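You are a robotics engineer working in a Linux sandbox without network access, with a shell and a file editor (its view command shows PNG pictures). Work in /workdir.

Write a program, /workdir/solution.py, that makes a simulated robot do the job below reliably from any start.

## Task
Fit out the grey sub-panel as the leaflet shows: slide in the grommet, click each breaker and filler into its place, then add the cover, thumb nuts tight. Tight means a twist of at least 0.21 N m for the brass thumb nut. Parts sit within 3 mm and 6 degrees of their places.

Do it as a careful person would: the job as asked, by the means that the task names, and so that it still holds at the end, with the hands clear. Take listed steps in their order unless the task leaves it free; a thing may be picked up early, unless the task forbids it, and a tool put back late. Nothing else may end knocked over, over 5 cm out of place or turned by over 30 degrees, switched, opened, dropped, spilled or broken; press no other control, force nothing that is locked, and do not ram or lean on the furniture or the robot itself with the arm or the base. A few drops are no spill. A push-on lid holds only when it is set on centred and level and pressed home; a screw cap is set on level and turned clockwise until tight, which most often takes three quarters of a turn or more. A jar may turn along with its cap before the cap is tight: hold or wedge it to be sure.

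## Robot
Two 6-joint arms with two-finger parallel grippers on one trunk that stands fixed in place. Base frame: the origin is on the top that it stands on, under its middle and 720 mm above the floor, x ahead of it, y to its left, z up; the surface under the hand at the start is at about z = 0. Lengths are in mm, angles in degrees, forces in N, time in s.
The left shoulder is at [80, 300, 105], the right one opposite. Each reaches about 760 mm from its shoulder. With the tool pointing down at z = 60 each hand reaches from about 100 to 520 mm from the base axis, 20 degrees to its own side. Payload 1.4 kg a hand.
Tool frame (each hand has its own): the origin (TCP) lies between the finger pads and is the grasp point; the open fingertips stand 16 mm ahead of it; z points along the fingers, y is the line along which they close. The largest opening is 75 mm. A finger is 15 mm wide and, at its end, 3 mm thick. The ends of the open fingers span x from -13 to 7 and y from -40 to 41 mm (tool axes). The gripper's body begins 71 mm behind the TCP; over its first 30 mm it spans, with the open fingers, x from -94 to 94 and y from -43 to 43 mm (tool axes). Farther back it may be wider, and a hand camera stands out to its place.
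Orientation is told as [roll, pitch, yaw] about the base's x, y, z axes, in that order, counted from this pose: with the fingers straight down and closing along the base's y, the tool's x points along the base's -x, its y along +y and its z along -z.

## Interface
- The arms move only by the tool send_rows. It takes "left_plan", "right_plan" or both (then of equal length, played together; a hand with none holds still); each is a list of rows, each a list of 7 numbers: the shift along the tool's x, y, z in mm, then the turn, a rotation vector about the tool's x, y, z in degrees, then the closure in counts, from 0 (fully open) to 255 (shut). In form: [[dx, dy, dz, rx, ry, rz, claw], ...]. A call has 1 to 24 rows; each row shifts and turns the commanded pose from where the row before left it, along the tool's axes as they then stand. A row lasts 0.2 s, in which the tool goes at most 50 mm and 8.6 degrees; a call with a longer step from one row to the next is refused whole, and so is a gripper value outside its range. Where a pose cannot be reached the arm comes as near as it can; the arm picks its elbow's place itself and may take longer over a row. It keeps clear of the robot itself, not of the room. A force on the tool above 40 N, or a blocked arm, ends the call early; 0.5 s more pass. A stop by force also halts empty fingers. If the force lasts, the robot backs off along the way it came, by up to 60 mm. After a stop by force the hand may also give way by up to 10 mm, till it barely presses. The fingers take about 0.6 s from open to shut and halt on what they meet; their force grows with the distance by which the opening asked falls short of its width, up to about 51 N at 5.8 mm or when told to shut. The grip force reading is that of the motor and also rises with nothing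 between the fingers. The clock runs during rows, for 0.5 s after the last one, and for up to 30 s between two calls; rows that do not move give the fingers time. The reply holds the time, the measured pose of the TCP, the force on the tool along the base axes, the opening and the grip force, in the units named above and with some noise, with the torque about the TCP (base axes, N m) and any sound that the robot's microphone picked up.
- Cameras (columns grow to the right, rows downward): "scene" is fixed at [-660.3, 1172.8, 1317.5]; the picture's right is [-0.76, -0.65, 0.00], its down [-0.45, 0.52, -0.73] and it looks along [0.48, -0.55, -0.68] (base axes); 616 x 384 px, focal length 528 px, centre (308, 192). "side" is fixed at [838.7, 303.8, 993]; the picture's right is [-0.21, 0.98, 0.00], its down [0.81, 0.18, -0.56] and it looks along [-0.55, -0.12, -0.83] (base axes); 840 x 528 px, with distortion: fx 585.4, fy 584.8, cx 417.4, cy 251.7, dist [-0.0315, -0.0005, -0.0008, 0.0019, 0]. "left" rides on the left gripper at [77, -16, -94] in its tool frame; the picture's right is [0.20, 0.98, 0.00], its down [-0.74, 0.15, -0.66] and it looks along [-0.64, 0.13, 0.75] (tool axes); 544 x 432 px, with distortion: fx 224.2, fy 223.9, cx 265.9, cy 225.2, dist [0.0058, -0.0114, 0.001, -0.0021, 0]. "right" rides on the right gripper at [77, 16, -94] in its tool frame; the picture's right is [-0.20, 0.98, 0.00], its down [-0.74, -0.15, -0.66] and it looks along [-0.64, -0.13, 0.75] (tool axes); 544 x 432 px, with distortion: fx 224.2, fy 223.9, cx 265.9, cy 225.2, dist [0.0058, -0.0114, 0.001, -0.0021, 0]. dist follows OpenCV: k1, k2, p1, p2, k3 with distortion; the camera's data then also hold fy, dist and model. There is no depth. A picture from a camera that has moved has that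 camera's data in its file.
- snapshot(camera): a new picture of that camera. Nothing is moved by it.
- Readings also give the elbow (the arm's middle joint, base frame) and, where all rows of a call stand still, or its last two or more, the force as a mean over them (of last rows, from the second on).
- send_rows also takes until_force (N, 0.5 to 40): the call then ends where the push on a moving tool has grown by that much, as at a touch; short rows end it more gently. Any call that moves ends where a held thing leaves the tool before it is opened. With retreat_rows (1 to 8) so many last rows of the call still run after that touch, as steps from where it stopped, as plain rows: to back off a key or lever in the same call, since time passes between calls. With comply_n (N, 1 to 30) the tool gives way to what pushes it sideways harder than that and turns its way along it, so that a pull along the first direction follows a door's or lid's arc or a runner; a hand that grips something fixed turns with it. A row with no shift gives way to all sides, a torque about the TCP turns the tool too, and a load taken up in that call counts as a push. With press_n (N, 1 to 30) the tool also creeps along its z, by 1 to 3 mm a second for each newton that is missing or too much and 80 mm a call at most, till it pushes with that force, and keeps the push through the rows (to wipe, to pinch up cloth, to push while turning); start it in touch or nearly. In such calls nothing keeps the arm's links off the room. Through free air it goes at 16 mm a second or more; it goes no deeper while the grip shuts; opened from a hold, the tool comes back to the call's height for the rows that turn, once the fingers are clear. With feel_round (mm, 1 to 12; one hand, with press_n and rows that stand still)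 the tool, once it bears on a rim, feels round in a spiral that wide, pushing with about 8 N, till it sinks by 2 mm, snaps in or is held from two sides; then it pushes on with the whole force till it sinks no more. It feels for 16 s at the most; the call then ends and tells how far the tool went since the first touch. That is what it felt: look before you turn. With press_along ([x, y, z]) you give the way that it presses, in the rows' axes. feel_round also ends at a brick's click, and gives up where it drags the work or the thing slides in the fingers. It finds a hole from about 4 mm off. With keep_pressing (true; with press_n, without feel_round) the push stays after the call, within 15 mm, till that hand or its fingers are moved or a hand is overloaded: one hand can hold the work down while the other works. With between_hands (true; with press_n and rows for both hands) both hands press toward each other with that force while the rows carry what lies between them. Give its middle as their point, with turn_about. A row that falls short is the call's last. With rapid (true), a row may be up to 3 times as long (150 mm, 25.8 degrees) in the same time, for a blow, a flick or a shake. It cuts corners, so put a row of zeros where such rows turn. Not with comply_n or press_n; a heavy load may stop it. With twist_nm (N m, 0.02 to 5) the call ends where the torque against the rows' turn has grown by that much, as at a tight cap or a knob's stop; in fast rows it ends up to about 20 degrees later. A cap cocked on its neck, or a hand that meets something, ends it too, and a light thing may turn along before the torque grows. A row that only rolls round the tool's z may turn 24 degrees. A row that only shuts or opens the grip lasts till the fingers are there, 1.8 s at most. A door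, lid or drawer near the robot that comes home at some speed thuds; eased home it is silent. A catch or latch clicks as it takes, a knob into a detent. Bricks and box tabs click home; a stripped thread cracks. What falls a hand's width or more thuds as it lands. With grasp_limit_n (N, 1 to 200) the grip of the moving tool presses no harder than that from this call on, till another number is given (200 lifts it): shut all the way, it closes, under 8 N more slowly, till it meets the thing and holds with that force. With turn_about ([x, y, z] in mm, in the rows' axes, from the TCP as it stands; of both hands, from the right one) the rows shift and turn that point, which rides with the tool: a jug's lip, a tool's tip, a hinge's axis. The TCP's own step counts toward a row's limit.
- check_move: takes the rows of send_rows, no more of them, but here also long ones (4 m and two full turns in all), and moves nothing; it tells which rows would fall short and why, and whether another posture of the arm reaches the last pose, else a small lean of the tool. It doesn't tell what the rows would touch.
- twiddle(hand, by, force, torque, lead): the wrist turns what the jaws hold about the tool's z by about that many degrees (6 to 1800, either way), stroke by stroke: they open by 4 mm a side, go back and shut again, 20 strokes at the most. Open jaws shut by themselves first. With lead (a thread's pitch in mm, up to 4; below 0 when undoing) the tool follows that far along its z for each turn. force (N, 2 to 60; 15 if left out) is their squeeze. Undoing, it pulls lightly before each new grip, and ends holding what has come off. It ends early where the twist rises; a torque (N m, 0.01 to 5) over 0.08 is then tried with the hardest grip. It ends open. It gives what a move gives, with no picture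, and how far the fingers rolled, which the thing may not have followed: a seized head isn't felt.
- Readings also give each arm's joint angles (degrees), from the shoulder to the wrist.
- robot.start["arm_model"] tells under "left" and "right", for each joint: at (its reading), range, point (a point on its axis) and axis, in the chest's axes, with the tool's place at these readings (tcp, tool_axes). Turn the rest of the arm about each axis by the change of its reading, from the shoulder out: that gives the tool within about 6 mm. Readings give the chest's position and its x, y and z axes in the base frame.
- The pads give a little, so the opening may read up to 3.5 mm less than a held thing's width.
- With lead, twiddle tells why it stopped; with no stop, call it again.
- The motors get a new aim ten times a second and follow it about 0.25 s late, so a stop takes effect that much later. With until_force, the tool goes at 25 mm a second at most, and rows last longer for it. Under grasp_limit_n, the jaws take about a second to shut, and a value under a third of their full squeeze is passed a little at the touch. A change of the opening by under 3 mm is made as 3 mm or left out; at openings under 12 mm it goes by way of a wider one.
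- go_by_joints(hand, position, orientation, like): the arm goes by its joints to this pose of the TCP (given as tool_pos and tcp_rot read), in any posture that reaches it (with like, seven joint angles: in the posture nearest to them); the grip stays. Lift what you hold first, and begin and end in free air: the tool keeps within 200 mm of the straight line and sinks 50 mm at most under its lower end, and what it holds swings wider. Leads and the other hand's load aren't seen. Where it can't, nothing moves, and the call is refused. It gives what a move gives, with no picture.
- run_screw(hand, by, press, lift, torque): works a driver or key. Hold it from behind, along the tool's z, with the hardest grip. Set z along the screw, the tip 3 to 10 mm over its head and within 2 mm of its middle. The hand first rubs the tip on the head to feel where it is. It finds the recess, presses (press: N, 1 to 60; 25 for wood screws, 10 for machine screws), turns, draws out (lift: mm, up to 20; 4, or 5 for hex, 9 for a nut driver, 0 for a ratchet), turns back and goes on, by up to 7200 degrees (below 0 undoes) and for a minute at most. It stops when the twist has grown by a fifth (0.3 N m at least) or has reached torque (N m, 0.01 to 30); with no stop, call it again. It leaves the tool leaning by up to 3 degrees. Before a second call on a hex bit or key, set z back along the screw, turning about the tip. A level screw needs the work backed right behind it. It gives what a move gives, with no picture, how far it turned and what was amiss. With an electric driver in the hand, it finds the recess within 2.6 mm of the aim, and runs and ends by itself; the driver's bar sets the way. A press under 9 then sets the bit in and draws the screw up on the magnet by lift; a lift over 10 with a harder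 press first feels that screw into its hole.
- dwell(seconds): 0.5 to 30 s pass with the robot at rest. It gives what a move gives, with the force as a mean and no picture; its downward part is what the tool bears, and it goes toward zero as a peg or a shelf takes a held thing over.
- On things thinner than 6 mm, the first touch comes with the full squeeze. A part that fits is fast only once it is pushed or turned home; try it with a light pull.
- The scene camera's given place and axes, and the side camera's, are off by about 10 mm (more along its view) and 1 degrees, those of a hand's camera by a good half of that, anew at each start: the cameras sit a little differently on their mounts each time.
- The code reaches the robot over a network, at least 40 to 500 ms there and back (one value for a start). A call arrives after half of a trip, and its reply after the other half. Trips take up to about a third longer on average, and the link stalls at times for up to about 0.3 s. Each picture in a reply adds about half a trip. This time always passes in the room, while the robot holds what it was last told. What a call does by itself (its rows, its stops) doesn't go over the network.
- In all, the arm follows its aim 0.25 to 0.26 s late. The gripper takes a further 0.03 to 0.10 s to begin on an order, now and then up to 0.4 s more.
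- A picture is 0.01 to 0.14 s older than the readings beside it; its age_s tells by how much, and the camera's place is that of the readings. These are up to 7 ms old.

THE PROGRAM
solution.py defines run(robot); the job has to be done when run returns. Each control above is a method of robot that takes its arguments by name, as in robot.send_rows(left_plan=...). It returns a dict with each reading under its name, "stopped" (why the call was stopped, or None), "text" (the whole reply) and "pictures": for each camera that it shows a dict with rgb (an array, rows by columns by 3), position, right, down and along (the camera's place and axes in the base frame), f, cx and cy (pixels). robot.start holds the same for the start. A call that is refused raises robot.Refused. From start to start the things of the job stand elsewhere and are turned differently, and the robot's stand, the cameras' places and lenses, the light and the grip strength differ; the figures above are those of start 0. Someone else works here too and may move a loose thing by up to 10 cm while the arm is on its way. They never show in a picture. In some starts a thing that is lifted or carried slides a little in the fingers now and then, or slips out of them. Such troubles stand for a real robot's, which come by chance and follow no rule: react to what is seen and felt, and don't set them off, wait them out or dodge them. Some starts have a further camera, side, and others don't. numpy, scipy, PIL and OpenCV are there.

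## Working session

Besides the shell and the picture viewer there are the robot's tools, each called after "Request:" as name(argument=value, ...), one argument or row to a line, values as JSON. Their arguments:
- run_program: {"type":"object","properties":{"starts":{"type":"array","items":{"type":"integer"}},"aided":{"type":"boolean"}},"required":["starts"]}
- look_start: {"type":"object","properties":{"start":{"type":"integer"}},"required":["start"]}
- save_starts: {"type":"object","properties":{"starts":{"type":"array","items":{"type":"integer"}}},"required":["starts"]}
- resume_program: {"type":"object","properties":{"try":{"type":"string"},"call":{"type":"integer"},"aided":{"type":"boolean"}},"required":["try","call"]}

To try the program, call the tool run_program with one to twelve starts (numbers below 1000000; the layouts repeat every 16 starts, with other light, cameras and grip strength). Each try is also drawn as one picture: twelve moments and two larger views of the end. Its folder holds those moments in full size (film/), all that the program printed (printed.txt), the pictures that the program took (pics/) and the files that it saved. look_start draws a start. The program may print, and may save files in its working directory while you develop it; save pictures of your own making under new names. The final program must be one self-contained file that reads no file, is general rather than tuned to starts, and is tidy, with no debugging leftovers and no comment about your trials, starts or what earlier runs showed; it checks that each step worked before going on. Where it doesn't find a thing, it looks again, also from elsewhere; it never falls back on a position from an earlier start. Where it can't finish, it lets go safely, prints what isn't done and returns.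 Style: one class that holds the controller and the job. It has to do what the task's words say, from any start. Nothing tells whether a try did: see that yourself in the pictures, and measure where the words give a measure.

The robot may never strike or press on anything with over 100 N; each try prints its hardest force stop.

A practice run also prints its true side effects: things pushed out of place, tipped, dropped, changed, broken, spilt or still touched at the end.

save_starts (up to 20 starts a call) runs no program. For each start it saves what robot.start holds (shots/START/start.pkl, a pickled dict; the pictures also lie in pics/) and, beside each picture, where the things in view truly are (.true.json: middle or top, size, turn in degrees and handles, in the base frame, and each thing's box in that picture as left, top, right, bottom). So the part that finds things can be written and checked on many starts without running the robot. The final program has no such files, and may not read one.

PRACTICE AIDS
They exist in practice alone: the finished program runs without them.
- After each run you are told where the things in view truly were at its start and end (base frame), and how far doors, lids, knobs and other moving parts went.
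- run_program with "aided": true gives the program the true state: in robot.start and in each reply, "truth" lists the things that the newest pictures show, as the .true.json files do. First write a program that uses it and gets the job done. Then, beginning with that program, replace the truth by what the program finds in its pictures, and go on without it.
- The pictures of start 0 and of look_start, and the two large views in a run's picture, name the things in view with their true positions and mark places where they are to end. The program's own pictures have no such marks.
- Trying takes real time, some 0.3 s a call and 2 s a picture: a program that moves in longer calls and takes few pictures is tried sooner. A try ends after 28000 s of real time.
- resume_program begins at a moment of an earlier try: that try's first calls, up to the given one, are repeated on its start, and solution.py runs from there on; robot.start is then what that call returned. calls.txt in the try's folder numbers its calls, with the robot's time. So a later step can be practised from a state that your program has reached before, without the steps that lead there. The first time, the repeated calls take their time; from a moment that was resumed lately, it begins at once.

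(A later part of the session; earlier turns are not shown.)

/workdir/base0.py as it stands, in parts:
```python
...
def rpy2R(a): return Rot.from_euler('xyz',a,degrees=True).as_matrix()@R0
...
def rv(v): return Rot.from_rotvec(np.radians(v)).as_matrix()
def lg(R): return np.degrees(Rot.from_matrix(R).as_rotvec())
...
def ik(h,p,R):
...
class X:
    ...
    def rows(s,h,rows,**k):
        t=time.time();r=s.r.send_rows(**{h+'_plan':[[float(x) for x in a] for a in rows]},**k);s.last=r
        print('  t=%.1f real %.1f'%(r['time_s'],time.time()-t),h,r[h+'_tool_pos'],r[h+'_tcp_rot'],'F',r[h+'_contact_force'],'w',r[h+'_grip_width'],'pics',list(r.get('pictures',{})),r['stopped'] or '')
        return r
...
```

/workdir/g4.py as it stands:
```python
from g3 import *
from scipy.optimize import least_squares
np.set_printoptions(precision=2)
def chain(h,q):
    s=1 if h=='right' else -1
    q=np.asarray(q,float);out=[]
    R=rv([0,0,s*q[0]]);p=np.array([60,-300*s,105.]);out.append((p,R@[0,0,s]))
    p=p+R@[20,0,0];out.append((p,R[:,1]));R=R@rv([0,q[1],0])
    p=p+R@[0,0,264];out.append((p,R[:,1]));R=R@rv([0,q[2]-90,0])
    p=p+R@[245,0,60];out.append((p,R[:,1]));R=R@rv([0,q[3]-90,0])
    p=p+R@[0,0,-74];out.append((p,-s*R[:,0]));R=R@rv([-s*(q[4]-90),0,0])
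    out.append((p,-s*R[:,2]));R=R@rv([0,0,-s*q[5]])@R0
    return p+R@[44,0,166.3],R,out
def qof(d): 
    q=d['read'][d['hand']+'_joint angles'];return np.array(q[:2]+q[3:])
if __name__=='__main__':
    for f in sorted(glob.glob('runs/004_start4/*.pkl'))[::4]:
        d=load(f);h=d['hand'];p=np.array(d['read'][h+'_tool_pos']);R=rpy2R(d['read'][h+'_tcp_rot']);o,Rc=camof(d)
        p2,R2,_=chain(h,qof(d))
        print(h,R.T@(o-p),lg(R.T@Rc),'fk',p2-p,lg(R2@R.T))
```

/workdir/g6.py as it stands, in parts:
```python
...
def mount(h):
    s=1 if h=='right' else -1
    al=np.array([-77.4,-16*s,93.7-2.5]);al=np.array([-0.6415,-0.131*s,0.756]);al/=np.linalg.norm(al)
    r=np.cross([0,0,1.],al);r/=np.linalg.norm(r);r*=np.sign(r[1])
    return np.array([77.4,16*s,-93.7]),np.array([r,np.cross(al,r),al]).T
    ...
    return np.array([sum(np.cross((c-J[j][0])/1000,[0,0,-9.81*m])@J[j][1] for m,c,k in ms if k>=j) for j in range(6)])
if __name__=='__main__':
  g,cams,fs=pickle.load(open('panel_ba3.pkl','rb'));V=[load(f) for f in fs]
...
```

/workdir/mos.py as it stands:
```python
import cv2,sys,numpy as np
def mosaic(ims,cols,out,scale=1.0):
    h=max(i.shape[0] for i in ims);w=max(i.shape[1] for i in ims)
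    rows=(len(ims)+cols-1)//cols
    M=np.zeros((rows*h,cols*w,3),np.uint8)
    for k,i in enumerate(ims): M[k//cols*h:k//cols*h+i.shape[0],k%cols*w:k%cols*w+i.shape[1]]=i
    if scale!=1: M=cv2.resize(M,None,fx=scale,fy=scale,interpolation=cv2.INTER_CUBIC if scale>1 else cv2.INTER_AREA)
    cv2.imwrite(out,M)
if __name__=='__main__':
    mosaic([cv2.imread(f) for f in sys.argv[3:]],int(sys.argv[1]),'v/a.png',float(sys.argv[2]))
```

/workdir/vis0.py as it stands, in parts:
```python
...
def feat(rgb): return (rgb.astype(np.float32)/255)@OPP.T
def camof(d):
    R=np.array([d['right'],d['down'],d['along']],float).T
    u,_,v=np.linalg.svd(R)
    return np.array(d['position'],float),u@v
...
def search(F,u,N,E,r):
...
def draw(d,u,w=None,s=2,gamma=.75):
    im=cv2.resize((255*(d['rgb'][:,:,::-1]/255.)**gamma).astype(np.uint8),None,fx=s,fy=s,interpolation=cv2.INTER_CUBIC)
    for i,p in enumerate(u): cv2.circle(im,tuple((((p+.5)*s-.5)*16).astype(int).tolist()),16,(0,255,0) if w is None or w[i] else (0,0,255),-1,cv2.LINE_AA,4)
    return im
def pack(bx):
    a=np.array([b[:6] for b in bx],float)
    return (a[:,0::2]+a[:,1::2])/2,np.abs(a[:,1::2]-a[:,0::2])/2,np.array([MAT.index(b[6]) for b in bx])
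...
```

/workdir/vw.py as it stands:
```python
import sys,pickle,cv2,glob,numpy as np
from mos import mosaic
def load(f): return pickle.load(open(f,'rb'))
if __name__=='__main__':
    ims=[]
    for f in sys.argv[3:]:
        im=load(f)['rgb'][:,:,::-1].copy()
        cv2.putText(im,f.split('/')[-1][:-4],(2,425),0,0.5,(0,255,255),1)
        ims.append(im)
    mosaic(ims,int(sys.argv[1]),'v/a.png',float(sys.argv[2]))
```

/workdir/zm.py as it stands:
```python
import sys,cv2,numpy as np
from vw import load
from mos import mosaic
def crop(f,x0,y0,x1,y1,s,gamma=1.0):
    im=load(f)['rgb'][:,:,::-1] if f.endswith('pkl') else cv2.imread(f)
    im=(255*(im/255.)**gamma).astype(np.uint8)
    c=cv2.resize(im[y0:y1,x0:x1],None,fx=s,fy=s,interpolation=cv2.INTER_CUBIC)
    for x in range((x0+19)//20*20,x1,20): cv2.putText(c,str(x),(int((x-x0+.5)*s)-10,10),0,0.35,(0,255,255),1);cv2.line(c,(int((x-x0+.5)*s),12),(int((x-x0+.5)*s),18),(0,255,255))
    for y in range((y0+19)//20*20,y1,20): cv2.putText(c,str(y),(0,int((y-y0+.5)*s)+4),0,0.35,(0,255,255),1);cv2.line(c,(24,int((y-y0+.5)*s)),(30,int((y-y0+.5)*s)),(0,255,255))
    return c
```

```bash
cd /workdir; cat > g7.py <<'E'
from g6 import *
import sys
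E={'right':np.array([-1.35,-0.24,0.59,-1.11,0.73,-0.39,-2.31,-1.52,1.29,0.03,0.59,0.01]),'left':np.array([0.75,1.05,-1.88,-4.43,-3.3,-0.98,3.85,-2.1,-6.67,0.23,-0.2,0.07])}
def calcam(d):
    h=d['hand'];o,Rc=camof(d);mo,mR=mount(h);R=Rc@mR.T;q=ik(h,o-R@mo,R);e=E[h]
    p,R,_=chain(h,q+e[:6]);return p+R@(mo+e[6:9]),R@rv(e[9:])@mR
def lying(x,y,yaw,w):
    R=rv([0,0,yaw])@rv([0,90,0]);return np.array([x,y,w/2])-R@[0,0,30.5],R
T=[('green',210,-388,-124),('yellow',414,-462,-137),('blue',307,-393,59),('yellow',453,-179,-66),('blue',159,-288,-100),('white',316,-519,14),('blue',328,-283,-162),('red',412,-297,5)]
def brk(g,col):
    w=g['w2'] if col in('red','green') else g['w'];cw=w-g['ci'];tw=(g['tw2'] if w>20 else g['tw'])
    b=[(-w,w,-g['l'],g['l'],g['gd'],g['h'],'body'),(-cw,cw,-g['cl'],g['cl'],g['h'],g['ch'],col)]
    if col!='white': b+=[(-tw,tw,-g['tl'],g['tl'],g['ch'],g['th'],'rubber')]
    gw=g['gw']
    xs=[(-w,-gw),(gw,w)] if w<20 else [(-w,-12.7-gw),(-12.7+gw,12.7-gw),(12.7+gw,w)]
    return b+[(a,c,-g['l'],g['l'],0,g['gd'],'body') for a,c in xs],w
def build(g):
    C=[]
    for i,(col,*_) in enumerate(T):
        b,w=brk(g,col);c,h,mat=pack(b);p,R=lying(g['_x%d'%i],g['_y%d'%i],g['_a%d'%i],2*w)
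        if col=='white': p=p+R@[0,0,3.5]
        C.append((c@R.T+p,np.repeat(R[None],len(c),0),h,mat))
    return [np.concatenate(a) for a in zip(*C)]
if __name__=='__main__':
    g=dict(w=12.3,w2=25,l=29,h=42,ci=1,cl=17,ch=54,tw=5,tw2=17,tl=4,th=61,gw=2,gd=9)
    for i,(c,x,y,a) in enumerate(T): g.update({'_x%d'%i:x,'_y%d'%i:y,'_a%d'%i:a})
    V=[load(f) for f in sorted(glob.glob('runs/004_start4/*brk.pkl'))];cams=[calcam(d) for d in V];c0=cams
    g,cams,info=ba(V,build,g,cams,prior=(30,20),rs=(12,10,7,5,4,3,3,2,2,2),fixed=['l','_x0','_y0','_a0'])
    for a,b in zip(cams,c0): print(a[0]-b[0],lg(a[1]@b[1].T))
    mosaic([draw(V[i],info[i][0],(np.abs(info[i][1])<.8)&(info[i][2]>.03),1.7)[:470] for i in [1,2,4,6,7,8]],2,'v/a.png')
E
python3 g7.py
```

```text
w=12.10(0.06) w2=24.94(0.08) l=29.00(0.00) h=40.26(0.09) ci=0.13(0.08) cl=18.11(0.07) ch=54.33(0.11) tw=5.95(0.35) tw2=18.99(0.50) tl=3.21(0.19) th=61.17(0.18) gw=-0.68(0.88) gd=-0.00(0.04) _x0=210.00(0.00) _y0=-388.00(0.00) _a0=-124.00(0.00) _x1=415.79(0.35) _y1=-463.23(0.45) _a1=-137.26(0.18) _x2=307.87(0.10) _y2=-392.98(0.23) _a2=58.78(0.21) _x3=456.13(0.61) _y3=-176.09(0.66) _a3=-65.93(0.40) _x4=158.55(0.42) _y4=-286.32(0.36) _a4=-100.92(0.87) _x5=330.43(0.34) _y5=-516.75(0.39) _a5=14.13(0.18) _x6=329.89(0.32) _y6=-282.01(0.30) _a6=-162.03(0.23) _x7=414.28(0.31) _y7=-296.10(0.46) _a7=4.58(0.21)
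inl [0.73, 0.68, 0.72, 0.79, 0.81, 0.69, 0.29, 0.74, 0.29, 0.51]
[-3.17  6.79  4.79] [ 0.4  -0.03  2.05]
[0.02 5.92 2.8 ] [ 0.66 -0.37  2.03]
[1.93 5.86 1.53] [ 0.71 -0.37  1.81]
[3.4  5.77 1.56] [ 0.46 -0.5   2.05]
[-2.04  6.51  2.74] [ 0.74 -0.55  2.3 ]
[-1.68  7.    3.58] [ 0.36 -0.7   2.04]
[ 3.29 -6.52 -0.01] [2.71 0.72 1.25]
[-2.21 14.19  3.78] [ 0.53 -0.11  2.1 ]
[1.1  8.86 2.11] [ 0.51 -0.34  1.79]
[-9.93  7.55  2.53] [ 0.86 -6.74  2.61]
```

View /workdir/v/a.png

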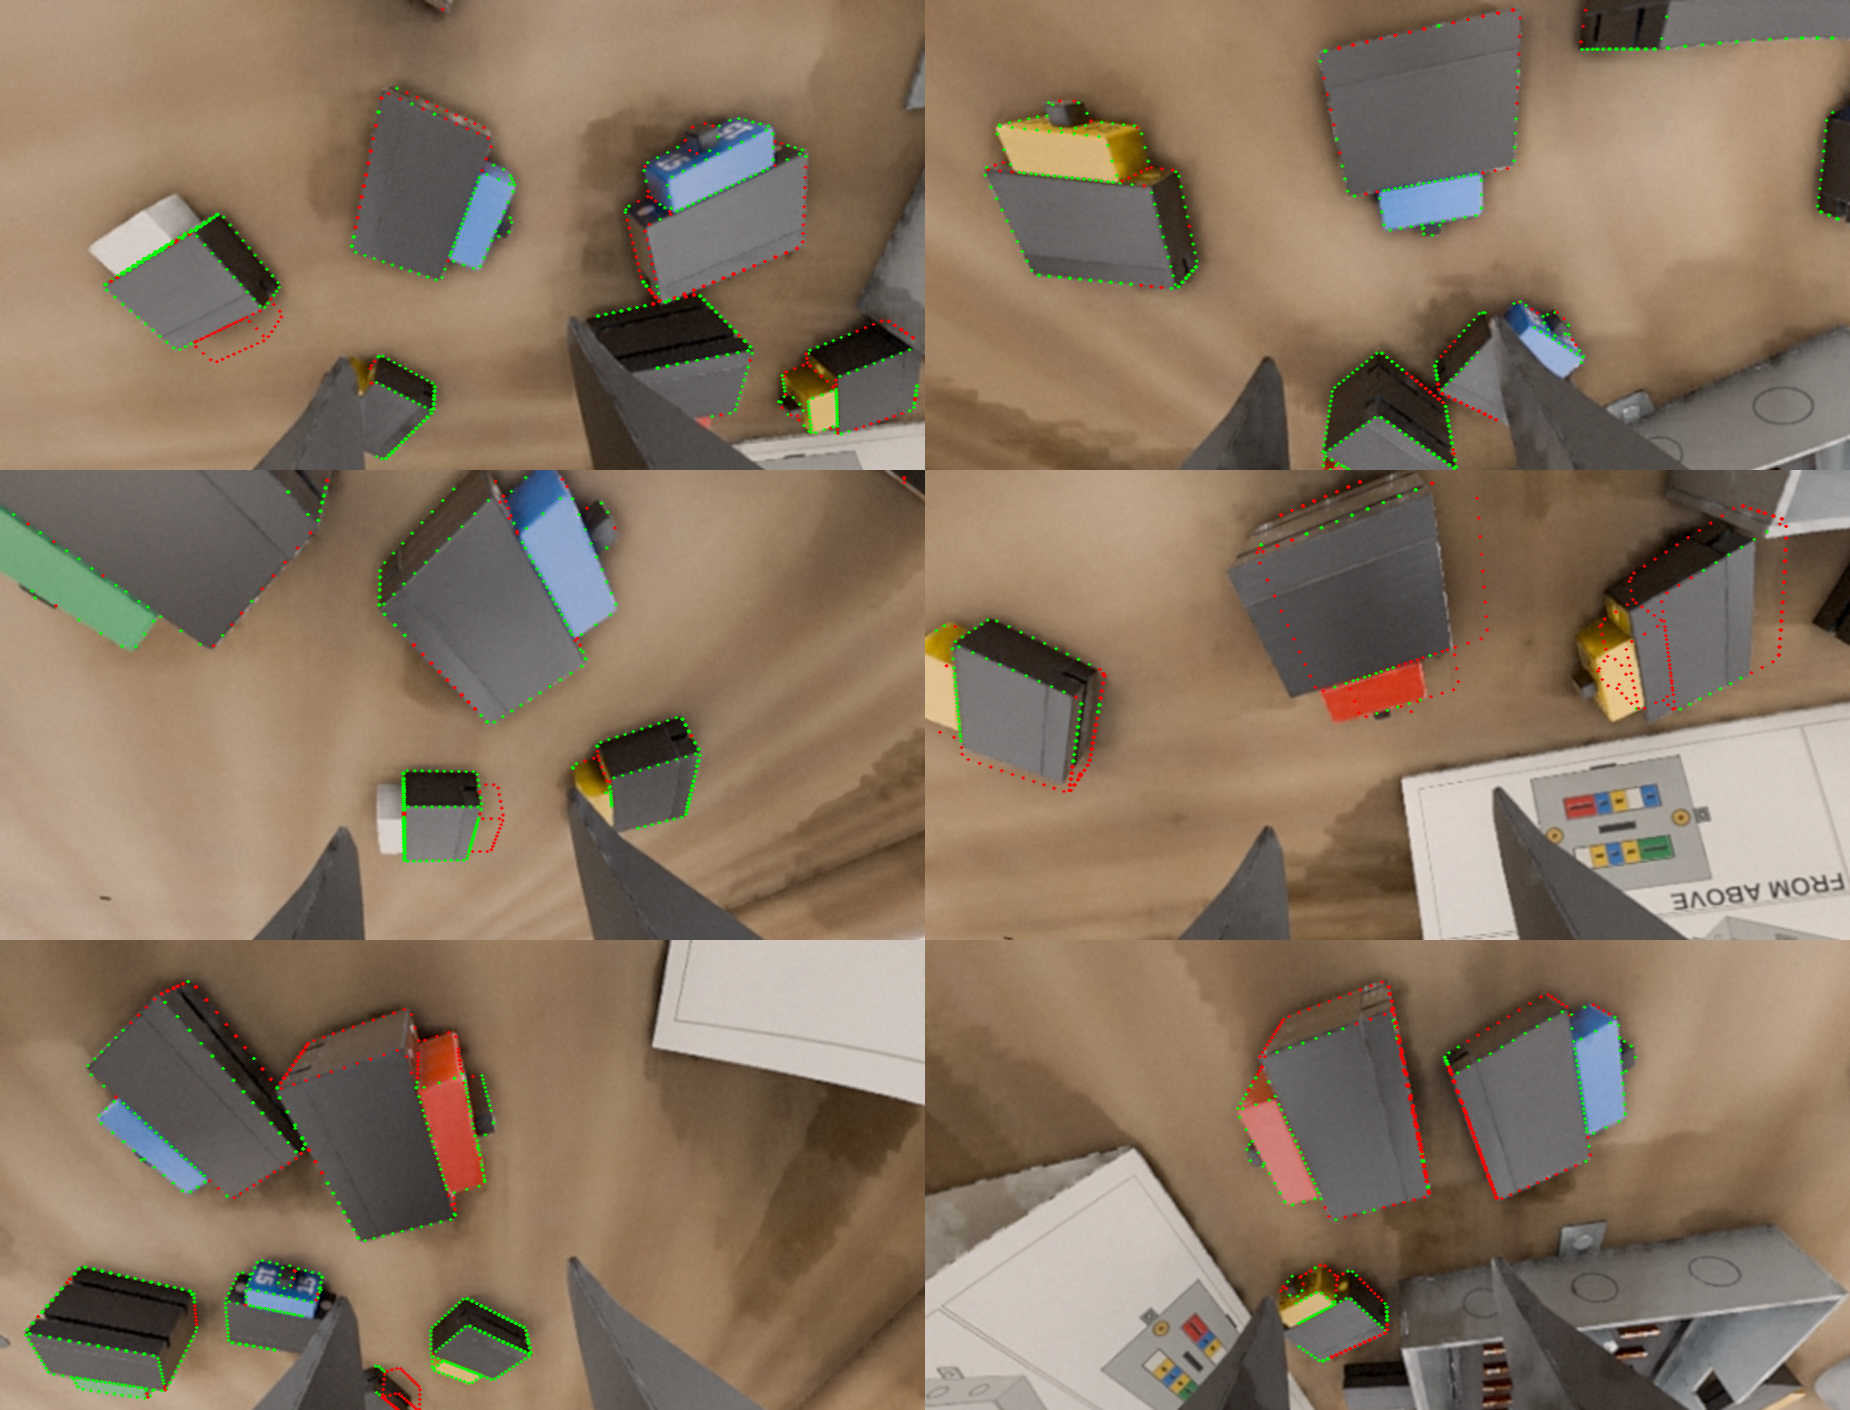

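```bash
cd /workdir; cat > g8.py <<'E'
from g7 import *
def build(g):
    globals().update(g)
    b=[(-cx,cx,s*w1,s*cy,0,ct,'plate') for s in(-1,1)]+[(-wl,wl,-w0,w0,0,ct,'plate')]+[(s*wl,s*cx,-w1,w1,0,ct,'plate') for s in(-1,1)]+[(-hl,hl,-hw,hw,ct,hh,'rubber')]
    c,h,mat=pack(b);R=rv([0,0,g['_a']]);C=[(c@R.T+[g['_x'],g['_y'],0],np.repeat(R[None],len(c),0),h,mat)]
    b=[(-gl,gl,s*gi,s*go,0,gh,'rubber') for s in(-1,1)]+[(-17.5,17.5,-gi,gi,4,30,'rubber')]
    c,h,mat=pack(b);R=rv([0,0,g['_ga']]);C+=[(c@R.T+[g['_gx'],g['_gy'],0],np.repeat(R[None],len(c),0),h,mat)]
    return [np.concatenate(a) for a in zip(*C)]
g=dict(cx=125,cy=108,ct=2,w0=26,w1=64,wl=78,hl=30,hw=6,hh=26,gl=22,gi=2.2,go=7,gh=34,_x=293,_y=220,_a=-3,_gx=354,_gy=372,_ga=34)
V=[load(f) for f in sorted(glob.glob('runs/004_start4/*lft.pkl'))[:8]];cams=[calcam(d) for d in V];c0=cams
for k in range(2): g,cams,info=ba(V,build,g,cams,prior=(30,20),rs=(12,10,7,5,4,3,3,2,2,2),fixed=['cx'])
mosaic([draw(V[i],info[i][0],(np.abs(info[i][1])<.8)&(info[i][2]>.03),1.2)[:330] for i in [0,2,3,5,6,7]],3,'v/b.png')
from zm import crop
R='runs/004_start4/'
mosaic([cv2.imread('v/b.png'),np.hstack([crop(R+'029_lft.pkl',240,30,350,170,3.5,.45),crop(R+'031_lft.pkl',215,30,325,170,3.5,.45),crop(R+'033_lft.pkl',200,30,310,170,3.5,.45),crop(R+'016_brk.pkl',370,0,480,140,3.5,.45),crop(R+'017_brk.pkl',50,30,160,170,3.5,.45)])],1,'v/a.png')
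E
python3 g8.py
```

```text
cx=125.00(0.00) cy=107.92(0.24) ct=0.01(0.07) w0=25.01(0.07) w1=64.83(0.16) wl=78.03(0.19) hl=29.51(0.21) hw=6.42(0.16) hh=22.52(0.27) gl=23.89(1.71) gi=1.67(1.18) go=7.34(0.38) gh=29.80(0.57) _x=285.29(11.56) _y=221.99(10.60) _a=-2.92(4.60) _gx=342.30(12.60) _gy=369.81(11.32) _ga=34.47(4.70)
inl [0.95, 0.69, 0.52, 0.45, 0.38, 0.3, 0.66, 0.93]
cx=125.00(0.00) cy=107.89(0.18) ct=0.00(0.07) w0=25.02(0.06) w1=64.83(0.12) wl=78.03(0.14) hl=29.47(0.19) hw=6.53(0.16) hh=22.42(0.26) gl=21.74(0.18) gi=2.42(0.49) go=7.00(0.22) gh=30.14(0.33) _x=286.41(11.50) _y=220.40(10.41) _a=-2.95(4.54) _gx=348.10(12.53) _gy=371.71(11.20) _ga=34.57(4.57)
inl [0.96, 0.95, 0.52, 0.46, 0.39, 0.34, 0.67, 0.96]
```

View /workdir/v/a.png

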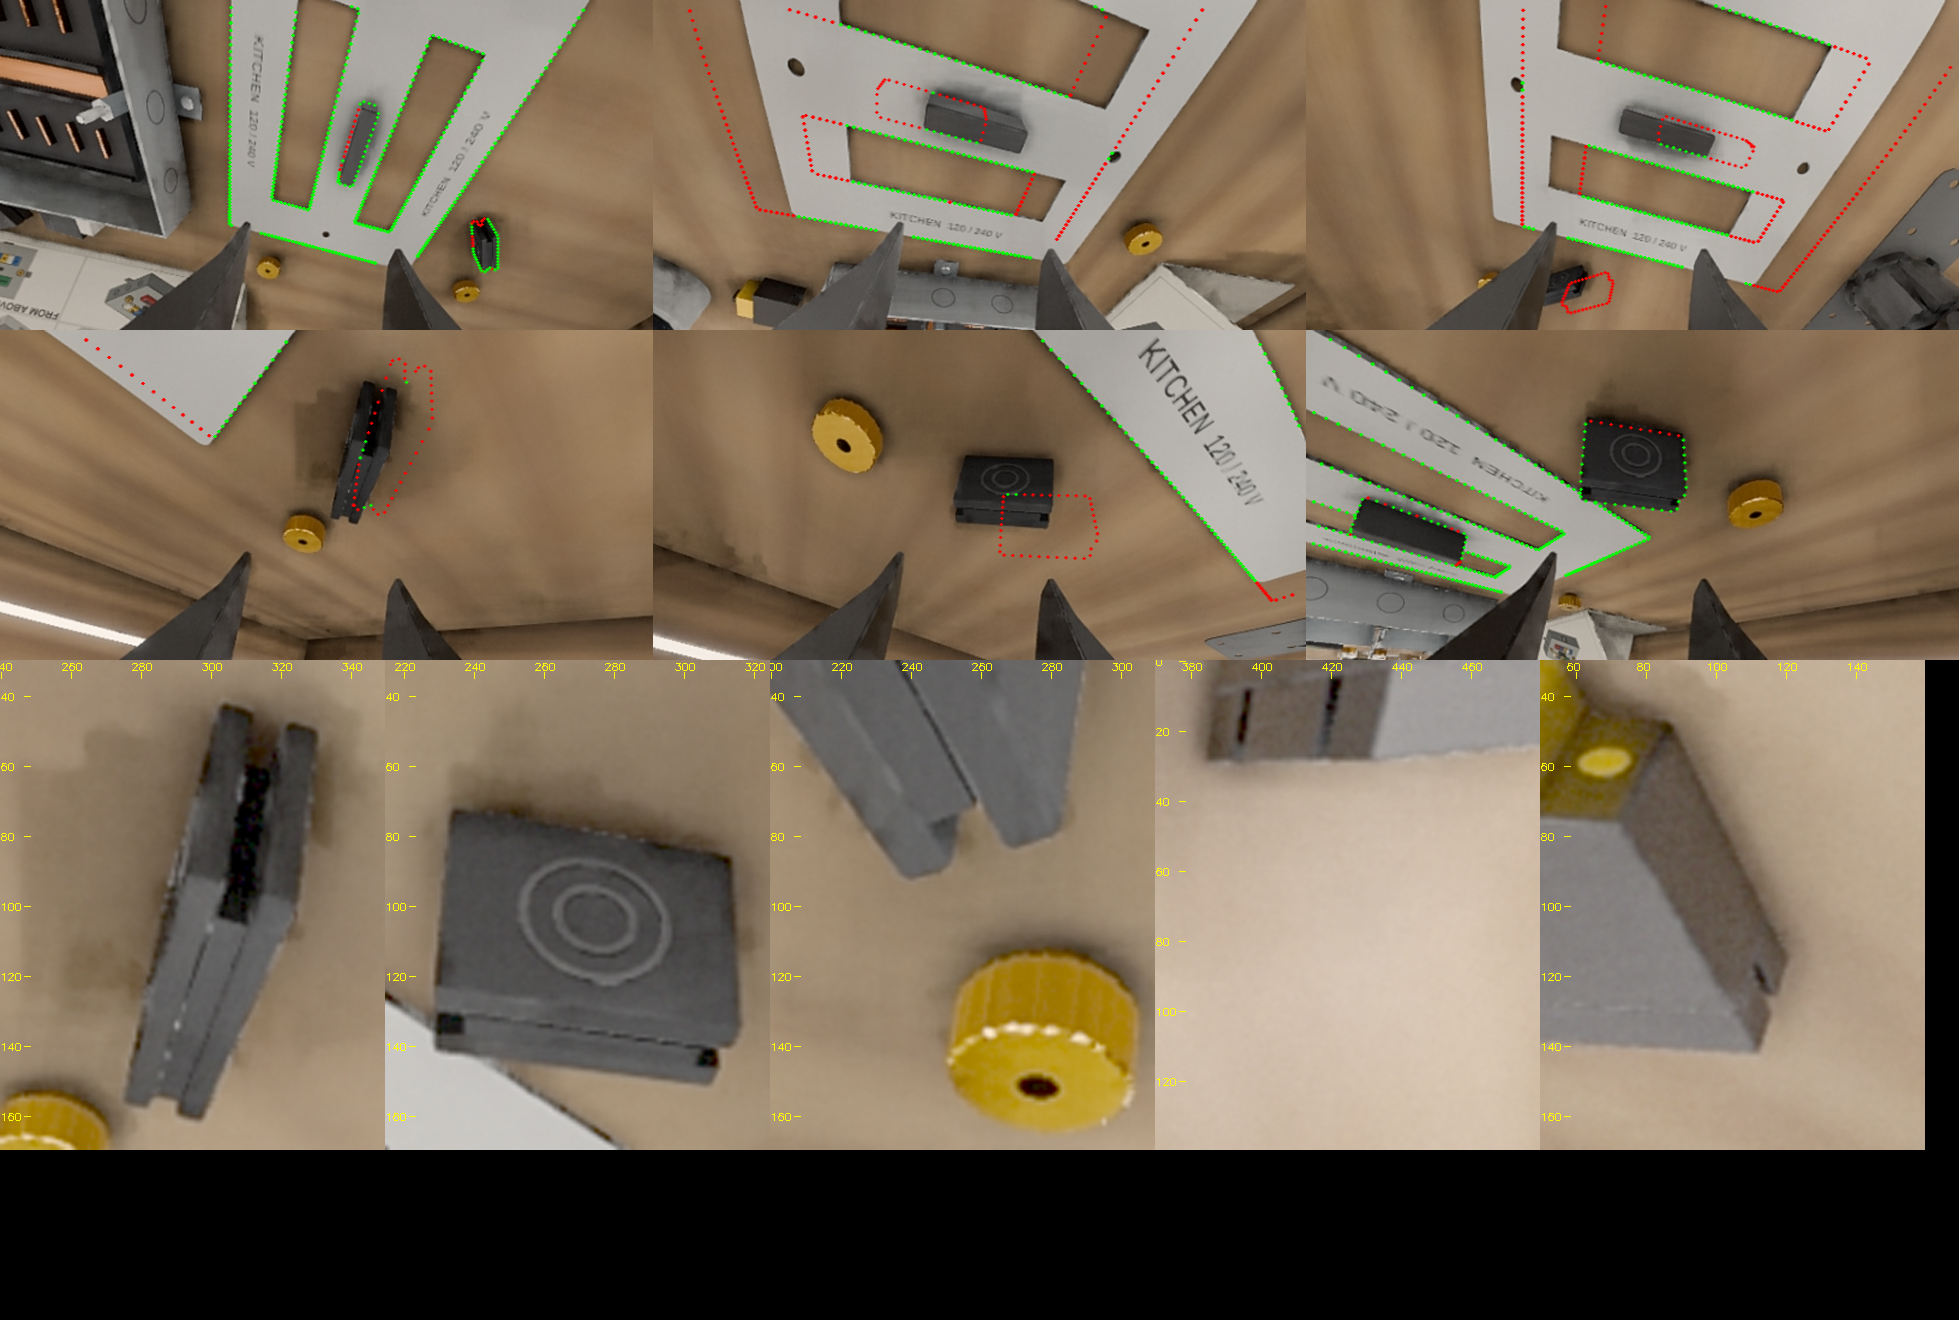

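```bash
cd /workdir; cat > g9.py <<'E'
from g7 import *
def ray(u,h='right'):
    mo,mR=mount(h);return mo+[-2.3,-1.5,1.5],mR@[(u[0]-265.9)/224.2,(u[1]-225.2)/223.9,1]
def on(u,ax,v):
    o,d=ray(u);return o+d*(v-o[ax])/d[ax]
# polylines, inside (finger) on the right-hand side in the picture when walking along
A=[on(u,0,x) for u,x in[((78,379),8),((110,318),7),((175,246),4),((190,224),3),((198,210),2)]]+[on(u,1,-37.5) for u in[(203.5,210),(209,222),(217,348)]]
B=[on(u,1,37.5) for u in[(368,372),(334,210),(333,189)]]+[on(u,0,x) for u,x in[((337,186),2),((352,202),3),((363,215),4),((472,290),7),((490,317),8),((436,376),-15)]]
A=np.array(A)+[0,37.5,0];B=np.array(B)-[0,37.5,0]
C=np.array([on((273,379),0,-10),on((402,370),0,-10)])
P0=np.vstack([A,B,C]);side=np.r_[[-1]*len(A),[1]*len(B),0,0]
segs=[(i,i+1) for i in range(len(P0)-1) if side[i]==side[i+1]]
views=[]
for s in range(16):
    st=pickle.load(open(f'shots/{s}/start.pkl','rb'))
    for h in['right','left']: views.append((st['pictures'][h],h,75,(s,h)))
for f in sorted(glob.glob('runs/004_start4/*.pkl')):
    d=load(f)
    if 'claw' in f or f[-11:-8] in('023','032','019','030'): views.append((d,d['hand'],d['read'][d['hand']+'_grip_width'],(4,d['hand'])))
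keys=sorted({v[3] for v in views});M=np.zeros((len(keys),6));P=P0.copy()
def samples(P,w,h):
    Q=P+side[:,None]*[0,w/2,0];out=[]
    for i,j in segs:
        if w<60 and side[i]==0: continue
        if w<30 and (i in(6,8)): continue
        n=max(2,int(np.linalg.norm(P0[i]-P0[j])/2.5));out+=[(i,j,t) for t in(np.arange(n)+.7)/(n+.4) if not(w<70 and(i==6 and t>.6 or i==8 and t<.4))]
    i,j,t=np.array(out).T;i=i.astype(int);j=j.astype(int);sg=np.array([1,1 if h=='right' else -1,1])
    return (Q[i]*(1-t[:,None])+Q[j]*t[:,None])*sg,(Q[j]-Q[i])*sg,i,j,t,sg
def meas(d,h,w,m,r,F):
    mo,mR=mount(h);o=mo+m[:3];Rc=rv(m[3:])@mR
    X,T,i,j,t,sg=samples(P,w,h);u=pix(d,(X-o)@Rc);tg=pix(d,(X+.01*T-o)@Rc)-u;tg/=np.linalg.norm(tg,axis=1)[:,None];N=tg[:,::-1]*[1,-1]*sg[1]
    E=np.tile(np.array([.6,.8,0]),(len(u),1));e,s=search(F,u,N,E,r);Y=(X-o)@Rc
    Jp=(d['f']/Y[:,2:]*np.c_[N,-(N*Y[:,:2]).sum(1)/Y[:,2]])@Rc.T
    return u,e,s,Jp,X-o,i,j,t,sg
Fs=[feat(v[0]['rgb']) for v in views]
for k,key in enumerate(keys):
    n=[v[3] for v in views].index(key);d,h,w,_=views[n];best=[]
    for dx,dy,dz in itertools.product(range(-12,13,3),range(-9,10,3),range(-12,13,3)):
        u,e,s,*_=meas(d,h,w,np.array([dx,dy,dz,0,0,0.]),3,Fs[n]);best.append((np.minimum(s,.1).sum(),dx,dy,dz))
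    M[k,:3]=max(best)[1:]
for it,r in enumerate([5,4,3,3,3,3,2,2,2,2,2,2]):
    G=P.size;n=G+M.size;H=np.zeros((n,n));b=np.zeros(n);inl=[]
    for (d,h,w,key),F in zip(views,Fs):
        k=keys.index(key);u,e,s,Jp,D,i,j,t,sg=meas(d,h,w,M[k],r,F);J=np.zeros((len(u),n));a=np.arange(len(u))
        for c in range(3): J[a,3*i+c]+=Jp[:,c]*sg[c]*(1-t);J[a,3*j+c]+=Jp[:,c]*sg[c]*t
        J[:,G+6*k:G+6*k+6]=np.c_[-Jp,-np.radians(np.cross(D,Jp))]
        ww=np.clip(s/.08,0,1)**2/(1+(e/max(.5,r/3))**2)**2*2;H+=J.T@(J*ww[:,None]);b+=J.T@(ww*e);inl.append((u,(np.abs(e)<.6)&(s>.03)))
    pw=np.r_[np.full(G,1e4 if it<2 else 6.**-2),np.tile([4,3,4,.5,.5,.5],len(keys))**-2.]
    H+=np.diag(pw);b-=pw*np.r_[(P-P0).ravel(),M.ravel()];x=np.linalg.solve(H+np.diag(np.r_[np.full(G,.3),np.zeros(M.size)]),b);P+=x[:G].reshape(-1,3);M+=x[G:].reshape(-1,6)
print(np.c_[P,side].round(1));print([round(float(i[1].mean()),2) for i in inl]);print(M.mean(0),M.std(0));print(M[keys.index((4,'right'))],M[keys.index((4,'left'))]);print(np.sqrt(np.diag(np.linalg.inv(H)))[-6:],np.corrcoef(M[:,0],M[:,2])[0,1])
pickle.dump((P,side,segs,keys,M),open('fingers.pkl','wb'))
mosaic([draw(views[i][0],*inl[i],1.4)[220:] for i in [0,3,18,-6,-3,-2]],3,'v/a.png',.8)
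E
time python3 g9.py
```

```text
[[  5.9 -23.1 -70.9  -1. ]
 [  5.6 -23.4 -47.7  -1. ]
 [  5.6  -8.1 -10.8  -1. ]
 [  5.5  -5.5   4.3  -1. ]
 [  5.7  -3.1  16.3  -1. ]
 [  5.8   0.3  14.5  -1. ]
 [ -7.2  -0.4  15.3  -1. ]
 [-53.5  -2.3 -38.8  -1. ]
 [-63.4   2.6 -47.6   1. ]
 [ -9.3  -1.   10.6   1. ]
 [  4.8  -0.6  16.5   1. ]
 [  6.    1.9  15.9   1. ]
 [  5.7   4.7   1.3   1. ]
 [  6.2   6.6 -11.5   1. ]
 [  5.8  24.4 -53.5   1. ]
 [  6.6  23.7 -61.5   1. ]
 [-17.5  16.7 -66.    1. ]
 [  0.6  -0.4 -70.3   0. ]
 [  0.7  40.  -70.3   0. ]]
[0.81, 0.83, 0.82, 0.81, 0.88, 0.87, 0.88, 0.83, 0.88, 0.85, 0.85, 0.87, 0.7, 0.8, 0.73, 0.87, 0.78, 0.79, 0.73, 0.91, 0.85, 0.83, 0.72, 0.85, 0.81, 0.86, 0.78, 0.85, 0.91, 0.79, 0.75, 0.81, 0.86, 0.87, 0.88, 0.82, 0.64, 0.81, 0.67, 0.68, 0.62, 0.56, 0.59, 0.55, 0.08, 0.09]
[-0.17 -0.16 -0.5  -0.04 -0.02 -0.11] [4.14 3.11 5.11 0.27 0.33 0.27]
[-2.93 -2.57  2.76 -0.13  0.7  -0.05] [ 2.32 -1.38 -4.54  0.2  -0.29 -0.07]
[0.67 0.77 0.66 0.18 0.16 0.22] -0.4249603945326442
real	0m17.339s
user	0m16.547s
sys	0m0.308s
```

View /workdir/v/a.png

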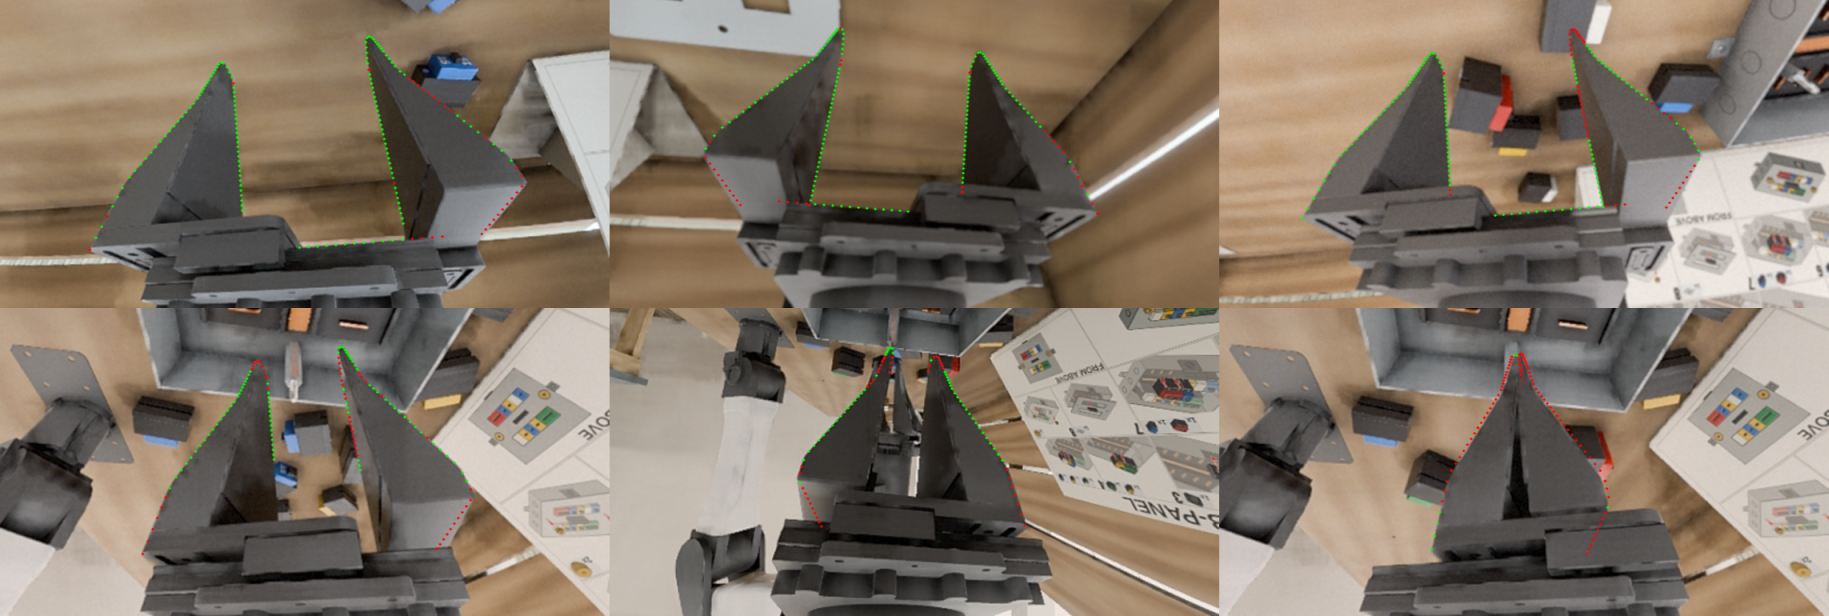

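```bash
cd /workdir; cat > g10.py <<'E'
from g6 import *
for h in['right','left']:
    A=[];b=[];W=[]
    for f in sorted(glob.glob('runs/004_start4/*.pkl')):
        d=load(f)
        if d['hand']!=h or 'grip' in f: continue
        p=np.array(d['read'][h+'_tool_pos']);R=rpy2R(d['read'][h+'_tcp_rot']);o,Rc=camof(d)
        A.append(np.c_[R,np.eye(3)]);b.append(o-p);W.append(Rot.from_matrix(R.T@Rc).as_quat())
    A=np.vstack(A);b=np.concatenate(b);x=np.linalg.lstsq(A,b,rcond=None)[0];print(h,x,(A@x-b).reshape(-1,3).std(0),np.abs(A@x-b).max())
    print(Rot.from_quat(W).mean().as_matrix().T.round(4).tolist(),mount(h)[1].T.round(4).tolist())
def back(s,c,u,z=0):
    d=pickle.load(open(f'shots/{s}/start.pkl','rb'))['pictures'][c];o,R=camof(d);v=R@[(u[0]-d['cx'])/d['f'],(u[1]-d['cy'])/d['f'],1];return (o+v*(z-o[2])/v[2]).round(0)
print('s0 corner',back(0,'side',(755,210)),back(0,'side',(790,520)),'panel',back(0,'side',(393,296),15),'mast',back(0,'side',(362,178)),back(0,'side',(341,176)),back(0,'side',(385,176)))
print('s4 corner',back(4,'side',(812,350)),back(4,'side',(720,510)),'panel',back(4,'side',(381,244),15),'leaflet',back(4,'side',(367,388)),back(4,'side',(280,475)),back(4,'side',(83,210),265),back(4,'side',(258,402),265))
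print('s6',back(6,'side',(97,282)),back(6,'side',(253,525)),back(6,'side',(225,130)),'panel',back(6,'side',(421,201),15),'leaflet',back(6,'side',(411,90)),back(6,'side',(216,107),265))
print('s9 plate',[back(9,'side',u) for u in[(339,207),(431,207),(337,233),(432,233)]],back(9,'side',(401,315),15))
print('s11',back(11,'side',(397,92)),back(11,'side',(648,118)),back(11,'side',(655,510)),back(11,'side',(479,244),15))
E
python3 g10.py
```

```text
right [ 77.35  16.08 -93.46  -0.18  -0.08   0.2 ] [0.23 0.23 0.29] 0.847594034872543
[[-0.2029, 0.9792, 0.0005], [-0.7382, -0.1526, -0.6571], [-0.6433, -0.1336, 0.7538]] [[-0.2001, 0.9798, -0.0], [-0.7406, -0.1512, -0.6547], [-0.6414, -0.131, 0.7559]]
left [ 77.45 -15.95 -93.14  -1.04   0.68  -0.15] [0.24 0.33 0.16] 0.9548008135292321
[[0.2028, 0.9792, 0.0002], [-0.7382, 0.153, -0.657], [-0.6434, 0.1331, 0.7539]] [[0.2001, 0.9798, -0.0], [-0.7406, 0.1512, -0.6547], [-0.6414, 0.131, 0.7559]]
s0 corner [-73. 848.   0.] [556. 838.   0.] panel [305. 140.  15.] mast [18. -1.  0.] [ 22. -48.   0.] [ 1. 48.  0.]
s4 corner [-60. 646.   0.] [287. 645.   0.] panel [295. -55.  15.] leaflet [511. 124.   0.] [699. 124.   0.] [ 654. -286.  265.] [662. 123. 265.]
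s6 [727. 736.   0.] [ 46. 839.   0.] [801. 251.   0.] panel [293.  39.  15.] leaflet [ 529. -169.   -0.] [679. 241. 265.]
s9 plate [array([  34., -384.,    0.]), array([  34., -190.,   -0.]), array([ 102., -383.,    0.]), array([ 102., -188.,    0.])] [ 301. -249.   15.]
s11 [-99. 505.   0.] [750. 522.   0.] [ 741. -869.    0.] [ 294. -209.   15.]
```

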